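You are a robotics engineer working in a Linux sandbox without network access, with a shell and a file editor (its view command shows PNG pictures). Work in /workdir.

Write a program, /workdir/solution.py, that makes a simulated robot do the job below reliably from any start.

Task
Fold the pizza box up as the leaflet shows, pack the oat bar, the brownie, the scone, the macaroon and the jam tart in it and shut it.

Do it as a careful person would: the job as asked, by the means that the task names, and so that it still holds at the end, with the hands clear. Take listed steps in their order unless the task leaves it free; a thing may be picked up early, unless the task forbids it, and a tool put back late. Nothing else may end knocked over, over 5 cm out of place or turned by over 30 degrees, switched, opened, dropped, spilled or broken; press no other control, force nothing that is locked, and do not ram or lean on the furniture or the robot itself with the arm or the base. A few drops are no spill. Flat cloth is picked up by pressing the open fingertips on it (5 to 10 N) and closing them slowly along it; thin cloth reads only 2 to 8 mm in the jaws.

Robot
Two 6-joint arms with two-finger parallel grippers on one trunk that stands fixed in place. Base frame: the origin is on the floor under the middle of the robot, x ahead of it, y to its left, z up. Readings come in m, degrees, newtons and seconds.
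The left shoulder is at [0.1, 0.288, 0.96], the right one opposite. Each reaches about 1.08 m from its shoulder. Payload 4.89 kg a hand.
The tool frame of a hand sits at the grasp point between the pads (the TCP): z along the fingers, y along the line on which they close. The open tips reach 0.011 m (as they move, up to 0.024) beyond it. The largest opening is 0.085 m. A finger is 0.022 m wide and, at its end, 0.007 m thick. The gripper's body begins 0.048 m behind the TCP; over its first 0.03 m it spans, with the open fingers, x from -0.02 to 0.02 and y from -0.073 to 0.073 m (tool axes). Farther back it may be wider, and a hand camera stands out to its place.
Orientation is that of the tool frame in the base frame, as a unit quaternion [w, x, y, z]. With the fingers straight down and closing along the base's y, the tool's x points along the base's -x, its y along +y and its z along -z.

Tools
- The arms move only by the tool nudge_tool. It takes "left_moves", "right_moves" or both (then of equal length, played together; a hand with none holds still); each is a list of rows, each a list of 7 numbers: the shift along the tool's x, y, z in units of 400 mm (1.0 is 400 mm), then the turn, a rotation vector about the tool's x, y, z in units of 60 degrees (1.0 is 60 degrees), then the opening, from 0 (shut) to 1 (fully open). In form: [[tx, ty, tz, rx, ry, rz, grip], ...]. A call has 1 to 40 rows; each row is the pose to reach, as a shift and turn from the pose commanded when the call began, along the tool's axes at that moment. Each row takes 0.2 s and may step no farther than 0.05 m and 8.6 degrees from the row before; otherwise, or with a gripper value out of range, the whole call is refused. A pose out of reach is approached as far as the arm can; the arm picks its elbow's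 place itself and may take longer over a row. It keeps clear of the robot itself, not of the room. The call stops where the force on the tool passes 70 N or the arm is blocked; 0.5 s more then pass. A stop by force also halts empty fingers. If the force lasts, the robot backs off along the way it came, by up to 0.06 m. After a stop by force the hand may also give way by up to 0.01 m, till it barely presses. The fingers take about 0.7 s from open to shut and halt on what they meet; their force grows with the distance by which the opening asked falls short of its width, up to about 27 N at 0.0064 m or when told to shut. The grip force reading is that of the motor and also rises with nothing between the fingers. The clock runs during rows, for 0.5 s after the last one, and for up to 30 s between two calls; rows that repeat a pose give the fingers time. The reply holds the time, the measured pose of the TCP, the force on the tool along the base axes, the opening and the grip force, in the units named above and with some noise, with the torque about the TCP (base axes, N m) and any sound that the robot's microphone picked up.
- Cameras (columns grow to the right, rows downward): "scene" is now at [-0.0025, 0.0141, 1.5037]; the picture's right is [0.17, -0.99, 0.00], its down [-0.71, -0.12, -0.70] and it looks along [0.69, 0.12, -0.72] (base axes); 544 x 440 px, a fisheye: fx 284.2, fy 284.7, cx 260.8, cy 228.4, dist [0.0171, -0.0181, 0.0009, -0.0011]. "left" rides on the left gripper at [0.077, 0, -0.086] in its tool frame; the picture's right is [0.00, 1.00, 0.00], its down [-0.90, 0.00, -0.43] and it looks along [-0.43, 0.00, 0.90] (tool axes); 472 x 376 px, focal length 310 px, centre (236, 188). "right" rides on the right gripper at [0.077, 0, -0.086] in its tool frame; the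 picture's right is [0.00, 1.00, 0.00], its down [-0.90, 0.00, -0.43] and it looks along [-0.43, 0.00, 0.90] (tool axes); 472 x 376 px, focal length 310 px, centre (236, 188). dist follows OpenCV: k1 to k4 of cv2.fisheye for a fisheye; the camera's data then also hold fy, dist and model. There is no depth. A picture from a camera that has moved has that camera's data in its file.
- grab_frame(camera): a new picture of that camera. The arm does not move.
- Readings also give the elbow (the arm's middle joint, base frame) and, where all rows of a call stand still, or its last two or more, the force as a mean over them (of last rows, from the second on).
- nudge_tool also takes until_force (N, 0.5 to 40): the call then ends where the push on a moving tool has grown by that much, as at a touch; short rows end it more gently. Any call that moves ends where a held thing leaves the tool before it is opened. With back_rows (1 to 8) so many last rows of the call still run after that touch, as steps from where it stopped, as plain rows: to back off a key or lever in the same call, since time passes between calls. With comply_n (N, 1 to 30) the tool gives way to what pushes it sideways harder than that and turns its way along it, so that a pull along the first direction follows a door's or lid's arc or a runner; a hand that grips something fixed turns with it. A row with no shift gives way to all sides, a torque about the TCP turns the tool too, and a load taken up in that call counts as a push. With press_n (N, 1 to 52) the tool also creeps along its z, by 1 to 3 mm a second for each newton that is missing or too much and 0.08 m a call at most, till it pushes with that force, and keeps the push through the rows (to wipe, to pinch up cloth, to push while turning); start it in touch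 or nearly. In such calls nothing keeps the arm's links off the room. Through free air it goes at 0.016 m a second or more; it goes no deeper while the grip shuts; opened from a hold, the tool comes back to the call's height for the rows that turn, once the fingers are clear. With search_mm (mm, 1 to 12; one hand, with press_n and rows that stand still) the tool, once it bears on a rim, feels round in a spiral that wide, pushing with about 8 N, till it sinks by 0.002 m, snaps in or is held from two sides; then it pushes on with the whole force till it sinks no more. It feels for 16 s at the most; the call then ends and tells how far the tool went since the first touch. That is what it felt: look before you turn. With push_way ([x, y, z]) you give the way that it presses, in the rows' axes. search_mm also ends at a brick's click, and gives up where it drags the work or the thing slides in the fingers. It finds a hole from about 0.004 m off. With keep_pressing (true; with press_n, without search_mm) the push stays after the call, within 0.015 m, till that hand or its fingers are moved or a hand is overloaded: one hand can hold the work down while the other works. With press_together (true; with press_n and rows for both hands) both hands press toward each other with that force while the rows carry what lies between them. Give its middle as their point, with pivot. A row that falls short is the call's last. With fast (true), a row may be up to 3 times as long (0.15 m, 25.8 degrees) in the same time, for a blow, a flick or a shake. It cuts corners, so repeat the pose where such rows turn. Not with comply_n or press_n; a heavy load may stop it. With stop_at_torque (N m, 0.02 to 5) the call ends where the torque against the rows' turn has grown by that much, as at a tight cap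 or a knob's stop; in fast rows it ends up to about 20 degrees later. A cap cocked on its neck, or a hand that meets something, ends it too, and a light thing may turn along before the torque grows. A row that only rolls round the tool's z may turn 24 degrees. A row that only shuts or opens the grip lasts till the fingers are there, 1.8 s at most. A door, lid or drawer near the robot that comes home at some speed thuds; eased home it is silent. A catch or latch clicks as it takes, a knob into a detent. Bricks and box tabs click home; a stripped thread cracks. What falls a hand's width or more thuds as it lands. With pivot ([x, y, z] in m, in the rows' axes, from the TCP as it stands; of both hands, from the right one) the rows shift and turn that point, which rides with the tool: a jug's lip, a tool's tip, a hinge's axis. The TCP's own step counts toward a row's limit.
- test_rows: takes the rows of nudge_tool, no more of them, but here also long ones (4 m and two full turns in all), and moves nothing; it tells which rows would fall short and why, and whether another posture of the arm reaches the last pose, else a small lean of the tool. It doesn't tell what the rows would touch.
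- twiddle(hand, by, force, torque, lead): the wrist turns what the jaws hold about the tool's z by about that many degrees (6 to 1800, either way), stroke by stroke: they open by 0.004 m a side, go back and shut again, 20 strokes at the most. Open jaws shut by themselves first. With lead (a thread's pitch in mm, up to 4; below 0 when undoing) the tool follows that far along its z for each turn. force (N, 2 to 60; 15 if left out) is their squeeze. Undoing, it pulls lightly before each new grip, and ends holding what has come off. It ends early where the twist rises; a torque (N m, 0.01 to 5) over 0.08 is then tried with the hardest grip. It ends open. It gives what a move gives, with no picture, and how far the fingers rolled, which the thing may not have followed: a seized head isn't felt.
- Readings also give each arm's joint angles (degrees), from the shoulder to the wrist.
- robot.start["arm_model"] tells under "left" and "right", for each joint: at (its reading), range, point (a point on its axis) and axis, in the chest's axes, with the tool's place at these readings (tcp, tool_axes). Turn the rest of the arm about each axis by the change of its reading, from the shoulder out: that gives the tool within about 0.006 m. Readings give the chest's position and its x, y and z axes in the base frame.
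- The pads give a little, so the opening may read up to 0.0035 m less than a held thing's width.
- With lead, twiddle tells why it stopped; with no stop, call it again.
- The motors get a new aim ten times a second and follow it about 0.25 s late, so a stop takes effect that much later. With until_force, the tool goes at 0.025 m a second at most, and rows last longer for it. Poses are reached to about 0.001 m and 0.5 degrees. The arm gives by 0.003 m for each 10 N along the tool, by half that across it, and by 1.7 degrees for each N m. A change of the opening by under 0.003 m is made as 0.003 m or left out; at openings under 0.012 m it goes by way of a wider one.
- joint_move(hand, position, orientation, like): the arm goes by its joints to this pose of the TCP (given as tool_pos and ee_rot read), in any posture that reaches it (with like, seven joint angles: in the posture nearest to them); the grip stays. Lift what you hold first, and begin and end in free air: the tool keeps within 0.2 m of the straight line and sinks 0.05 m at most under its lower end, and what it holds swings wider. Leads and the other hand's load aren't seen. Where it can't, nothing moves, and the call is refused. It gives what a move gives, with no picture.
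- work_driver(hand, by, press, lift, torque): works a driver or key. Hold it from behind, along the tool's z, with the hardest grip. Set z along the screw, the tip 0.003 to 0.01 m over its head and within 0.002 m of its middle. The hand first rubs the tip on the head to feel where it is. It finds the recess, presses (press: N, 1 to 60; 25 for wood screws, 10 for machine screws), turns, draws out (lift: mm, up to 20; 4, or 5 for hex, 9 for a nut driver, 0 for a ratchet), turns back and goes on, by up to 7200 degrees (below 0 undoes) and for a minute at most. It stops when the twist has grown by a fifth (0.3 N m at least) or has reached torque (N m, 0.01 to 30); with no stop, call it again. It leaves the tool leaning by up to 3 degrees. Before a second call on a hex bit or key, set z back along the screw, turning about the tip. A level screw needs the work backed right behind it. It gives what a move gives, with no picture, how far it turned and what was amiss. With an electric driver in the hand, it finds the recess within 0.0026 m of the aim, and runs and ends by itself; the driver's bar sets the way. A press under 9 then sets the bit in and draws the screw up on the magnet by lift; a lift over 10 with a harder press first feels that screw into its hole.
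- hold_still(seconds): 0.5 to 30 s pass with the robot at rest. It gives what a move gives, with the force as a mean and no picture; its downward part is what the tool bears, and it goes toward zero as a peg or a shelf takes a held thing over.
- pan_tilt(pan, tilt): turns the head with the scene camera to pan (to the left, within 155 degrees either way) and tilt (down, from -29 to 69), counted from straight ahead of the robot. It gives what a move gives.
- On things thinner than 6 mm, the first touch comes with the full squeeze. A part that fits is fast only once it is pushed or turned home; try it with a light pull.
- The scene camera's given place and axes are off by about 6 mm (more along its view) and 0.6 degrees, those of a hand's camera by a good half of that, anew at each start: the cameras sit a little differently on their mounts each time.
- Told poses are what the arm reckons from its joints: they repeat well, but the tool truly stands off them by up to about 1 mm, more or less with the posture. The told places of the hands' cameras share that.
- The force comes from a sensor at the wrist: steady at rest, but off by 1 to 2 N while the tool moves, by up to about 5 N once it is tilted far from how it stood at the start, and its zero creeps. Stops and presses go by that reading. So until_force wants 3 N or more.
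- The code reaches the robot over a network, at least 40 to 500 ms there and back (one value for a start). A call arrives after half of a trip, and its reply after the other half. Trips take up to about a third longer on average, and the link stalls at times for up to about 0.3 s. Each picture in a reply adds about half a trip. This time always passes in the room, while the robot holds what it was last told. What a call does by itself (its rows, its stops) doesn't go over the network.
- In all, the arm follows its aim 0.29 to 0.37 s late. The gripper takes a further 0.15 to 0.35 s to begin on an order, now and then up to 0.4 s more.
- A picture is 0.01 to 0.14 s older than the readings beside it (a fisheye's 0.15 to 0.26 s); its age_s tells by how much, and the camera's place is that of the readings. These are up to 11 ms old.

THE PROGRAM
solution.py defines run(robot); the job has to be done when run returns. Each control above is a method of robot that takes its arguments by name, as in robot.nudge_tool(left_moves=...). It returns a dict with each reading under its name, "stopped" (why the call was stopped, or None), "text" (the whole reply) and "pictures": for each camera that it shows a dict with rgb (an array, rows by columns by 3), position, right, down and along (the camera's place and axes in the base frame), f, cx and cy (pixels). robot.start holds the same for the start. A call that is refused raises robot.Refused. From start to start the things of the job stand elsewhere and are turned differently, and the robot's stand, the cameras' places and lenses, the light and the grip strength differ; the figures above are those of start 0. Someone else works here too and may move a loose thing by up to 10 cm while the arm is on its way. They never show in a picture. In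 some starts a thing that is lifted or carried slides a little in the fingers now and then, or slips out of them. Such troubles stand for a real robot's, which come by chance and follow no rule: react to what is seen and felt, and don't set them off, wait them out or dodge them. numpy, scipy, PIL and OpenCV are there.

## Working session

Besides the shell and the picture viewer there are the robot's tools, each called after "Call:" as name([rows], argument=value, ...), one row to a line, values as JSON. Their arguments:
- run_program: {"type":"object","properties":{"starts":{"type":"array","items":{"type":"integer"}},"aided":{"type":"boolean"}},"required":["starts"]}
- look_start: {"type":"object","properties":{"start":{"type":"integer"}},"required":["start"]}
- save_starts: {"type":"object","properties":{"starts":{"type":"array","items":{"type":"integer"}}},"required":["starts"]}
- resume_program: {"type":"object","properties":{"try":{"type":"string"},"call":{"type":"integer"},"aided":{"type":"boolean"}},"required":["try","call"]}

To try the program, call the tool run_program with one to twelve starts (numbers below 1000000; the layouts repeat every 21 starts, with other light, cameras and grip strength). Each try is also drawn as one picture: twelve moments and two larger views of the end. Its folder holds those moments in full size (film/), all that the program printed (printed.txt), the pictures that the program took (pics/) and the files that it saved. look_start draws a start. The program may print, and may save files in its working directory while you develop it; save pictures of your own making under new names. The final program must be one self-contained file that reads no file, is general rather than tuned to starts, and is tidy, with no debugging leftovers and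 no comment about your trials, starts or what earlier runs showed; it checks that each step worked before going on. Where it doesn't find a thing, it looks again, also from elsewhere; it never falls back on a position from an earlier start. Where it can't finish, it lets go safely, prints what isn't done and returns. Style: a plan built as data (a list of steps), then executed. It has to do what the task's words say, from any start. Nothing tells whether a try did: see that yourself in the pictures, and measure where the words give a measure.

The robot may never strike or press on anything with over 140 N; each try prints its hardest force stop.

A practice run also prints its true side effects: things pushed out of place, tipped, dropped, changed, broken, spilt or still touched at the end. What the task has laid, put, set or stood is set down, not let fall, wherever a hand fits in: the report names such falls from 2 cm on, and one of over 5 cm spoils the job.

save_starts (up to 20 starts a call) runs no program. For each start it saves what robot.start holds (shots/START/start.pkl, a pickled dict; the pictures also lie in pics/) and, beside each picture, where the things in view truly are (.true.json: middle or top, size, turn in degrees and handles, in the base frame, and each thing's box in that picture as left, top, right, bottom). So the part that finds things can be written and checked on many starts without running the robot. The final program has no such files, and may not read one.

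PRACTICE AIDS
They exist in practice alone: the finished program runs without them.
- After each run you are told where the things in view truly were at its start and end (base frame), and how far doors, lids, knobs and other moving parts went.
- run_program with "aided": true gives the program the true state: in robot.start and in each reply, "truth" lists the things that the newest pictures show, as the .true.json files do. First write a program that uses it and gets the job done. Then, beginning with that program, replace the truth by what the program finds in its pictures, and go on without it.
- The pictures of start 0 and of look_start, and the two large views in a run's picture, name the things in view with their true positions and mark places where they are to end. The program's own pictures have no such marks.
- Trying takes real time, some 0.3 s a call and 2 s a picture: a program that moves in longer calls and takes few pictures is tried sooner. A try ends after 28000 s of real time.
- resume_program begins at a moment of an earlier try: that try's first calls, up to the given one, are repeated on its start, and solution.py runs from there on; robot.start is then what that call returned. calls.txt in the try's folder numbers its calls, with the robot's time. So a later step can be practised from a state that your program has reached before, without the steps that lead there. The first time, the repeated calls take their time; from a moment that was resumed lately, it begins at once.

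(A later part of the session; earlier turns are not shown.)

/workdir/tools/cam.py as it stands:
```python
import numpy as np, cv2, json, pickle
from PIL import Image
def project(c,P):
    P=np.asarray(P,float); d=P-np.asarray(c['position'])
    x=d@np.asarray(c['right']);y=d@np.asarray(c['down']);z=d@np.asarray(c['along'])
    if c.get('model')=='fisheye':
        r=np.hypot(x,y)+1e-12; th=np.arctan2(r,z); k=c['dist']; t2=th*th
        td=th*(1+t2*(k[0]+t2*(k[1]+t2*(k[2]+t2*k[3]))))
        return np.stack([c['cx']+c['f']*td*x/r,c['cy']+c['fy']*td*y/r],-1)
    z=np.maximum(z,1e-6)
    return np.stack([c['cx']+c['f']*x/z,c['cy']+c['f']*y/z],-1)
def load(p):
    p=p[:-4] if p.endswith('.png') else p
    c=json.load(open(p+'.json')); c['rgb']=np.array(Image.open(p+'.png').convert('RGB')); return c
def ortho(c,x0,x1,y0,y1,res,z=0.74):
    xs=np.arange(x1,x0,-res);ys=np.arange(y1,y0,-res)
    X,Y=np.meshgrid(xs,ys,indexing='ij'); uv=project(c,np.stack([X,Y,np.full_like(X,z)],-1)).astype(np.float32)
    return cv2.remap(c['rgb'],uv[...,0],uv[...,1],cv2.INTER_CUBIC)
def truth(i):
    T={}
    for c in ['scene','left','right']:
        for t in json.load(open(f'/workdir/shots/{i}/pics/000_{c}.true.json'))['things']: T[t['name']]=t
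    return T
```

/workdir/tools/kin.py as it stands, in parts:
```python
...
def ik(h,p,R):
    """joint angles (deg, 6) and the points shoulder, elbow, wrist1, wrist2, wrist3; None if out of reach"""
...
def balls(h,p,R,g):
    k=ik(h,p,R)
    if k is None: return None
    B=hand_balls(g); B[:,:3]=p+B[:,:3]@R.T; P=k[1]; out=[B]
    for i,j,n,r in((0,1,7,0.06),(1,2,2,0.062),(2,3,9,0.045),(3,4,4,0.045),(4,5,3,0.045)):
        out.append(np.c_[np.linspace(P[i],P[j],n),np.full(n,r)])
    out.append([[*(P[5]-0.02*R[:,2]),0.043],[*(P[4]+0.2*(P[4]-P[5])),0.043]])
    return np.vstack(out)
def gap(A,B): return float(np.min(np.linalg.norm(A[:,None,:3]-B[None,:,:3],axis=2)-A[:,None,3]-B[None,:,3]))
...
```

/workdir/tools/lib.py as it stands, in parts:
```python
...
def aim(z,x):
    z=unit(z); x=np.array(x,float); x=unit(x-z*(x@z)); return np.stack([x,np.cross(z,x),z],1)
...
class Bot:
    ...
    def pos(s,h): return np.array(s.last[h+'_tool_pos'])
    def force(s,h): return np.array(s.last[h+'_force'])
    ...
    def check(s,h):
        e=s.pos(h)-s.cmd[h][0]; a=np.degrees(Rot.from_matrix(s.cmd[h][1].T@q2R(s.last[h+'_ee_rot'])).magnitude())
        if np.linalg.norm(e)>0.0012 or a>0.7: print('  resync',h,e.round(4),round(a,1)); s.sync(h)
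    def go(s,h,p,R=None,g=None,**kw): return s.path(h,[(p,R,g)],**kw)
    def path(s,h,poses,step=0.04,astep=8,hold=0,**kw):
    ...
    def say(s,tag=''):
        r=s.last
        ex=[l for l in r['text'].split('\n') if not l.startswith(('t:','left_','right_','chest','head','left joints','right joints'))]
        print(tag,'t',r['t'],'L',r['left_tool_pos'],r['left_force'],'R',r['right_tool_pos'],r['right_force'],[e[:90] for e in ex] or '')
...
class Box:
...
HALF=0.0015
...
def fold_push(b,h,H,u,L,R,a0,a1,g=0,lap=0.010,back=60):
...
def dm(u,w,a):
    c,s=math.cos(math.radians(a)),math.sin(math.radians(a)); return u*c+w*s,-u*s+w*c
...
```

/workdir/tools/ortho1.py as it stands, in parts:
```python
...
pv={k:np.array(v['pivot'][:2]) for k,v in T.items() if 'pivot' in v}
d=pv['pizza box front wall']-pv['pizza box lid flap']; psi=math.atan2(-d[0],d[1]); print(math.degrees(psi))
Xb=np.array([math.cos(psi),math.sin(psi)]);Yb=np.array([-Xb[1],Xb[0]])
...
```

View /workdir/view/a.png

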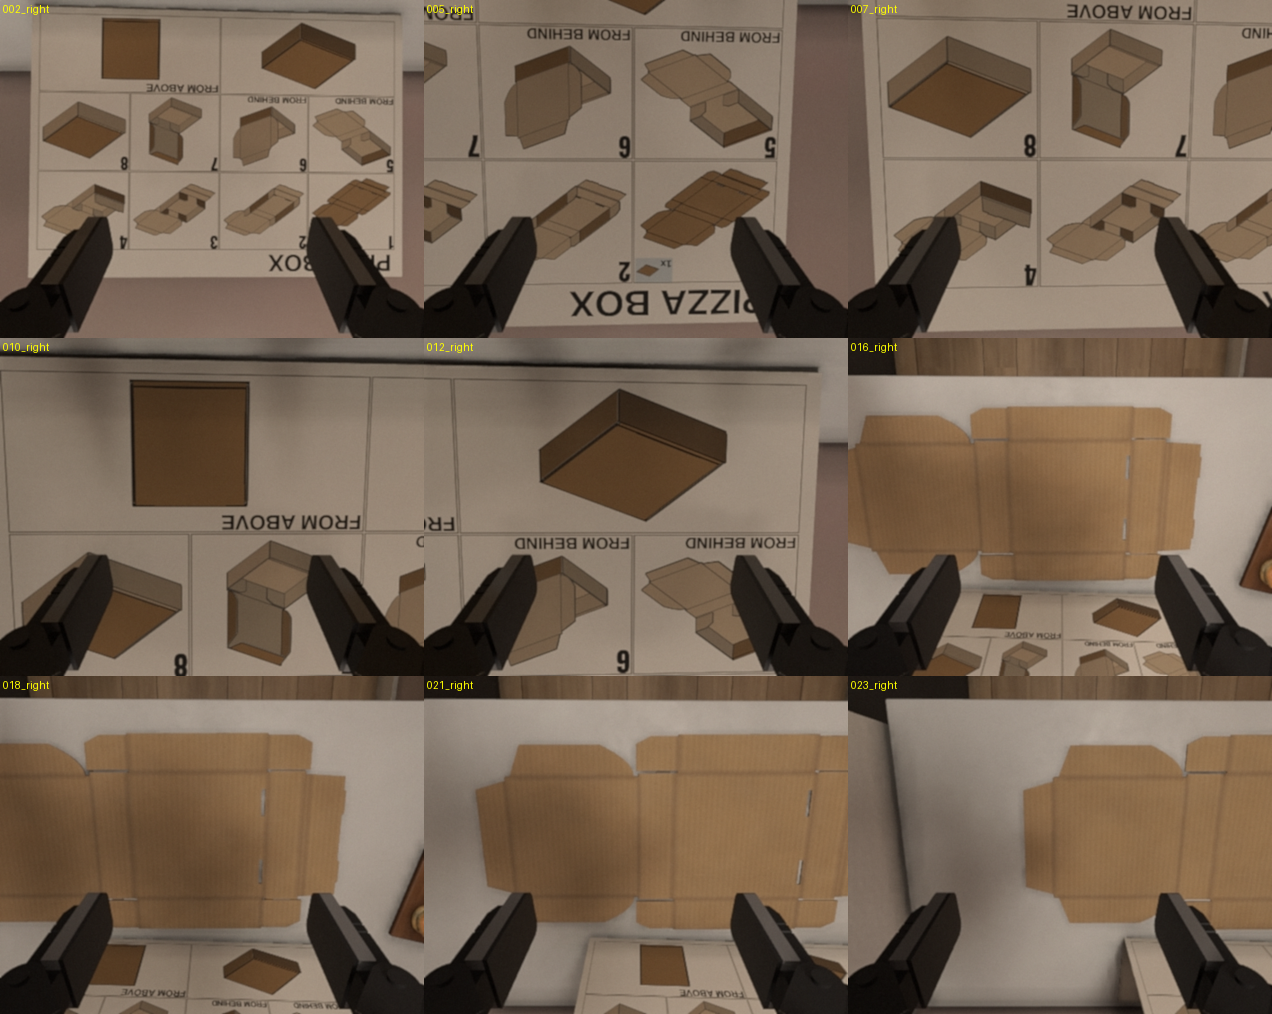

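```bash
cd /workdir; sed -i "s/pv\['pizza box lid flap'\]/pv['pizza box back wall']/" tools/ortho1.py; python3 tools/ortho1.py && python3 - <<'E'
import sys; sys.path.insert(0,'tools')
from cam import *
S={}
for i in range(21):
    for k,v in truth(i).items():
        if 'pizza' in k: S.setdefault(k,v)
for k,v in S.items(): print({a:b for a,b in v.items() if a not in('box','foot_top_z','centre','pivot','tilt','axis')})
E
python3 -c "
from PIL import Image
im=Image.open('/workdir/view/a.png'); print(im.size); im.save('/workdir/view/b.png')"
```

```text
{'name': 'pizza box', 'centre': [0.763, 0.003, 0.741], 'size': [0.183, 0.193, 0.003], 'yaw': -180.0, 'tilt': 0, 'foot_top_z': [0.74, 0.743], 'box': [232, 187, 364, 285]}
0.2968666673246943
{'name': 'pizza box', 'size': [0.183, 0.193, 0.003], 'yaw': -173.0}
{'name': 'pizza box inside', 'top': [0.757, 0.063, 0.743], 'size': [0.156, 0.156], 'yaw': -173.0}
{'name': 'pizza box right side', 'moves': 'turns', 'now': 0.0, 'shut_open': [90.0, 0.0]}
{'name': 'pizza box right back ear', 'handles': [[0.664, -0.092, 0.741]], 'moves': 'turns', 'now': 0.0, 'shut_open': [90.0, 0.0]}
{'name': 'pizza box right front ear', 'handles': [[0.627, 0.194, 0.741]], 'moves': 'turns', 'now': -0.0, 'shut_open': [90.0, 0.0]}
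{'name': 'pizza box back wall', 'moves': 'turns', 'now': -0.0, 'shut_open': [90.0, 0.0]}
{'name': 'pizza box right lid wing', 'handles': [[0.67, -0.202, 0.741]], 'moves': 'turns', 'now': 0.0, 'shut_open': [90.0, 0.0]}
{'name': 'pizza box front wall', 'moves': 'turns', 'now': -0.0, 'shut_open': [90.0, 0.0]}
{'name': 'pizza box wall top', 'moves': 'turns', 'now': -0.0, 'shut_open': [90.0, 0.0]}
{'name': 'pizza box lid', 'moves': 'turns', 'now': 0.0, 'shut_open': [90.0, 0.0]}
{'name': 'pizza box inner wall', 'handles': [[0.732, 0.257, 0.741]], 'moves': 'turns', 'now': 0.0, 'shut_open': [90.0, 0.0]}
{'name': 'pizza box lid flap', 'handles': [[0.71, -0.281, 0.741]], 'moves': 'turns', 'now': 0.0, 'shut_open': [90.0, 0.0]}
{'name': 'pizza box left back ear', 'handles': [[0.85, -0.079, 0.741]], 'moves': 'turns', 'now': 0.0, 'shut_open': [90.0, 0.0]}
{'name': 'pizza box left lid wing', 'handles': [[0.847, -0.19, 0.741]], 'moves': 'turns', 'now': 0.0, 'shut_open': [90.0, 0.0]}
{'name': 'pizza box left side', 'moves': 'turns', 'now': 0.0, 'shut_open': [90.0, 0.0]}
{'name': 'pizza box left front ear', 'handles': [[0.804, -0.331, 0.741]], 'moves': 'turns', 'now': -0.0, 'shut_open': [90.0, 0.0]}
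(1266, 1000)
```

View /workdir/view/b.png

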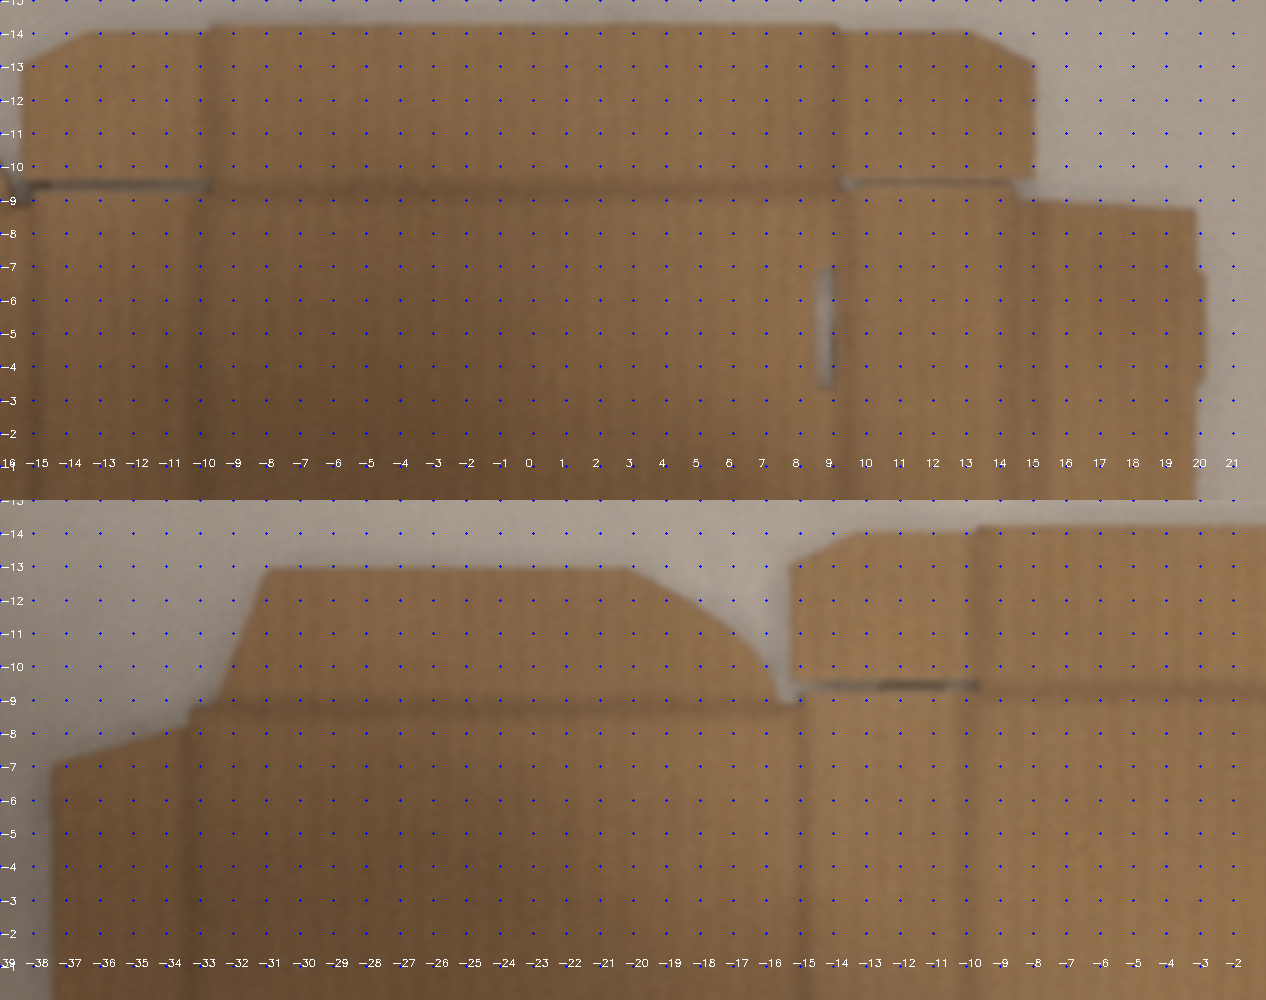

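```bash
cd /workdir; cat >> tools/lib.py <<'E'
def ear_pose(B,sx,sy,side,flip=1,r=0.032,lap=0.015):
    up,inw=dm(B.X*sx,Z,side); H=B(sx*0.0915,sy*0.0925,HALF)+up*(0.047-lap+0.024); u=B.Y*sy
    def at(a):
        d,m=dm(u,inw,a); return H+r*d,aim(-up,d*flip)
    return at,up
def ear_pinch(b,h,B,sx,sy,side=87,a0=-5,a1=145,rel=80,flip=1):
    at,up=ear_pose(B,sx,sy,side,flip); p,R=at(a0)
    b.path(h,[(p+up*0.06,R,0.6)]); b.check(h); b.go(h,p,R); b.go(h,None,g=0); w=b.last[h+'_gripper_width']; f0=b.force(h)
    b.path(h,[at(a) for a in np.linspace(a0,a1,22)],hold=1); f=b.force(h); m=b.last[h+'_moment']; b.truth(tag='folded')
    b.path(h,[at(a) for a in np.linspace(a1,rel,10)]); b.go(h,None,g=0.25); b.go(h,at(rel)[0]+up*0.06); print('  ear',sx,sy,'w',w,f0,f,m)
E
cat > tools/e1.py <<'E'
def run(robot):
    b=Bot(robot); B=Box([0.699,-0.001],2.3); b.grip['right']=0.5; b.grip['left']=0
    R=aim(-Z,-B.X); h='left'
    b.go(h,b.pos(h)+Z*0.08)
    for s in (-1,1):
        b.path(h,[(B(s*0.135,0.05,0.13),R)]); b.check(h)
        at=fold_push(b,h,B(s*0.0915,0.05),s*B.X,0.049,R,65,140); b.truth(tag='140')
        if s<0:
            robot.hold_still(seconds=25)
            b.path(h,[(at(a),) for a in range(135,69,-8)]); b.truth(tag='after 25 s')
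        b.path(h,[(at(a),) for a in range(140,166,5)])
        b.go(h,at(165)-Z*0.012,until_force=14,step=0.002); b.go(h,None,hold=1); print(b.force(h),b.pos(h)-at(165)); b.truth(tag='deep')
        b.path(h,[(at(a),) for a in range(160,79,-8)]+[(at(78)+Z*0.05,)]); b.truth(tag='rel'); b.say()
    for s in (1,-1):
        for flip in (1,-1):
            at,up=ear_pose(B,s,1,87,flip); k=[ik(h,*at(a)) for a in (-5,70,145)]
            print(s,flip,[None if q is None else round(q[0][5]) for q in k],[round(gap(balls(h,*at(a),0),balls('right',*b.cmd['right'],0.5)),3) for a in (-5,40,90,145) if ik(h,*at(a))])
E
cat tools/lib.py tools/kin.py tools/e1.py > solution.py
```

```text
(no output)
```

Call:
resume_program(try="021_start10", call=119, aided=true)

```text
start 10: the program ran to its end; ended at 294 s after 24 calls; force stops 2, the hardest at 93 N; side effects: bake box is still touched; picture: runs/026_start10/film.png
truly, at the start (base frame, m): pizza box middle [0.763, 0.003, 0.741], turned -180.0 degrees; oat bar middle [0.866, 0.435, 0.76], turned -18.0 degrees; pizza box inside top [0.763, 0.001, 0.743], turned -180.0 degrees; brownie middle [0.769, 0.458, 0.762], turned -98.0 degrees; scone middle [0.883, 0.345, 0.763], turned -84.0 degrees; macaroon middle [0.797, 0.363, 0.763], turned 166.0 degrees; jam tart middle [0.712, 0.386, 0.76], turned 166.0 degrees; pizza box right back ear middle [0.648, -0.119, 0.741], turned to 0.0 degrees (shut 90.0, open 0.0); pizza box right side middle [0.647, 0.002, 0.741], turned to 0.0 degrees (shut 90.0, open 0.0); pizza box right lid wing middle [0.658, -0.24, 0.741], turned to 0.0 degrees (shut 90.0, open 0.0); pizza box back wall middle [0.764, -0.119, 0.741], turned to -0.0 degrees (shut 90.0, open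 0.0); pizza box right front ear middle [0.646, 0.124, 0.741], turned to -0.0 degrees (shut 90.0, open 0.0); pizza box lid middle [0.765, -0.236, 0.741], turned to 0.0 degrees (shut 90.0, open 0.0); pizza box front wall middle [0.763, 0.124, 0.741], turned to -0.0 degrees (shut 90.0, open 0.0); serving board middle [0.807, 0.406, 0.745], turned -104.0 degrees
truly, at the end (base frame, m): pizza box middle [0.742, -0.005, 0.741], turned 180.0 degrees; pizza box inside top [0.742, -0.007, 0.743], turned 180.0 degrees; pizza box left side middle [0.845, -0.005, 0.764], turned to 63.2 degrees (shut 90.0, open 0.0); pizza box back wall middle [0.741, -0.127, 0.742], turned to 0.0 degrees (shut 90.0, open 0.0); pizza box left front ear middle [0.845, 0.117, 0.763], turned to 0.1 degrees (shut 90.0, open 0.0); pizza box right side middle [0.651, -0.004, 0.766], turned to 91.0 degrees (shut 90.0, open 0.0); pizza box left back ear middle [0.844, -0.127, 0.764], turned to -0.2 degrees (shut 90.0, open 0.0); pizza box front wall middle [0.742, 0.117, 0.741], turned to 0.9 degrees (shut 90.0, open 0.0); pizza box wall top middle [0.742, 0.145, 0.742], turned to 2.0 degrees (shut 90.0, open 0.0); pizza box right back ear middle [0.633, -0.12, 0.767], turned to -36.6 degrees (shut 90.0, open 0.0); leaflet middle [0.983, -0.011, 0.888], turned -92.0 degrees; pizza box inner wall middle [0.743, 0.171, 0.751], turned to 18.4 degrees (shut 90.0, open 0.0); pizza box right front ear middle [0.634, 0.112, 0.766], turned to -36.4 degrees (shut 90.0, open 0.0); pizza box lid middle [0.741, -0.243, 0.742], turned to -0.2 degrees (shut 90.0, open 0.0); pizza box left lid wing middle [0.847, -0.247, 0.742], turned to 0.2 degrees (shut 90.0, open 0.0); pizza box right lid wing middle [0.634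, -0.246, 0.742], turned to 0.2 degrees (shut 90.0, open 0.0)
truly, parts that move: pizza box right back ear turns from 90 (shut) to 0 (open) degrees: 0 at the start, -71.5 to 0 on the way, -36.6 at the end; pizza box right side turns from 90 (shut) to 0 (open) degrees: 0 at the start, 0 to 158.2 on the way, 91 at the end; pizza box right lid wing turns from 90 (shut) to 0 (open) degrees: 0 at the start, 0 to 0.2 on the way, 0.2 at the end; pizza box back wall turns from 90 (shut) to 0 (open) degrees: -0 at the start, -0 to 0.3 on the way, 0 at the end; pizza box right front ear turns from 90 (shut) to 0 (open) degrees: -0 at the start, -71.5 to 1.2 on the way, -36.4 at the end; pizza box lid turns from 90 (shut) to 0 (open) degrees: 0 at the start, -0.3 to 0 on the way, -0.2 at the end; pizza box front wall turns from 90 (shut) to 0 (open) degrees: -0 at the start, -0 to 0.9 on the way, 0.9 at the end; pizza box inner wall turns from 90 (shut) to 0 (open) degrees: 18.5 at the start, 18.4 to 18.5 on the way, 18.4 at the end
  pushed [-5.   0.5  3.7] [-0.0014 -0.0001  0.0018]
  TRUTH 140 {'right side': 136.4, 'right front ear': -3.6, 'left side': 75.4, 'right back ear': -3.6, 'wall top': 1.9, 'inner wall': 18.5} [([0.699, -0.001, 0.741], -178.0, 0)]
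  TRUTH after 25 s {'right side': 81.3, 'right front ear': -1.0, 'left side': 75.4, 'right back ear': -1.1, 'wall top': 1.9, 'inner wall': 18.5} [([0.7, 0.0, 0.741], -178.0, 0)]
[-5.3  0.4  6.2] [-0.00172883 -0.00014244  0.00355717]
  TRUTH deep {'right front ear': -70.9, 'right side': 158.0, 'left side': 75.4, 'right back ear': -70.8, 'wall top': 1.9, 'inner wall': 18.5} [([0.7, 0.0, 0.741], -178.0, 0)]
  TRUTH rel {'right side': 91.7, 'left side': 75.4, 'right front ear': -36.8, 'right back ear': -36.8, 'wall top': 1.9, 'inner wall': 18.5} [([0.7, 0.0, 0.741], -178.0, 0)]
 t 275.6 L [0.5841, 0.0449, 0.8502] [-0.2, 0.3, -0.3] R [0.6999, -0.0198, 0.7644] [-3.1, -4.3, 38.5] 
!! STOP left stopped in row 7 (right hand): the force on the tool passed its limit at 88 N (the readings are from after the stop) (hand on the other arm); the commanded pose is now the measured one
!! STOP left stopped in row 6 (left hand): the force on the tool passed its limit at 93 N (the readings are from after the stop) (hand on the other arm); the commanded pose is now the measured one
  pushed [1.2 0.  0. ] [-0.0014  0.0025  0.0007]
  TRUTH 140 {'left side': 63.2, 'wall top': 1.9, 'right side': 91.0, 'inner wall': 18.4, 'right front ear': -36.4, 'right back ear': -36.6} [([0.741, -0.005, 0.741], 180.0, 0)]
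[0.3 0.1 1.3] [-0.00185799  0.002823   -0.00984283]
  TRUTH deep {'left side': 63.2, 'wall top': 1.9, 'right side': 91.0, 'inner wall': 18.4, 'right front ear': -36.4, 'right back ear': -36.6} [([0.741, -0.005, 0.741], 180.0, 0)]
  TRUTH rel {'left side': 63.2, 'right side': 91.0, 'wall top': 1.9, 'inner wall': 18.4, 'right back ear': -36.6, 'right front ear': -36.4} [([0.742, -0.005, 0.741], 180.0, 0)]
 t 293.8 L [0.8099, 0.0568, 0.8385] [-2.5, 0.6, -41.5] R [0.7727, -0.0238, 0.7845] [1.4, -0.3, 38.3] ['stops so far: 2, the hardest at 93 N']
1 1 [-81, -4, 74] [0.082, 0.053, 0.042, -0.003]
1 -1 [99, 176, -106] [0.064, 0.053, 0.042, 0.02]
-1 1 [-66, -140, 149] [0.08, 0.052, 0.04, -0.006]
-1 -1 [114, 40, -31] [0.062, 0.052, 0.04, 0.017]
```

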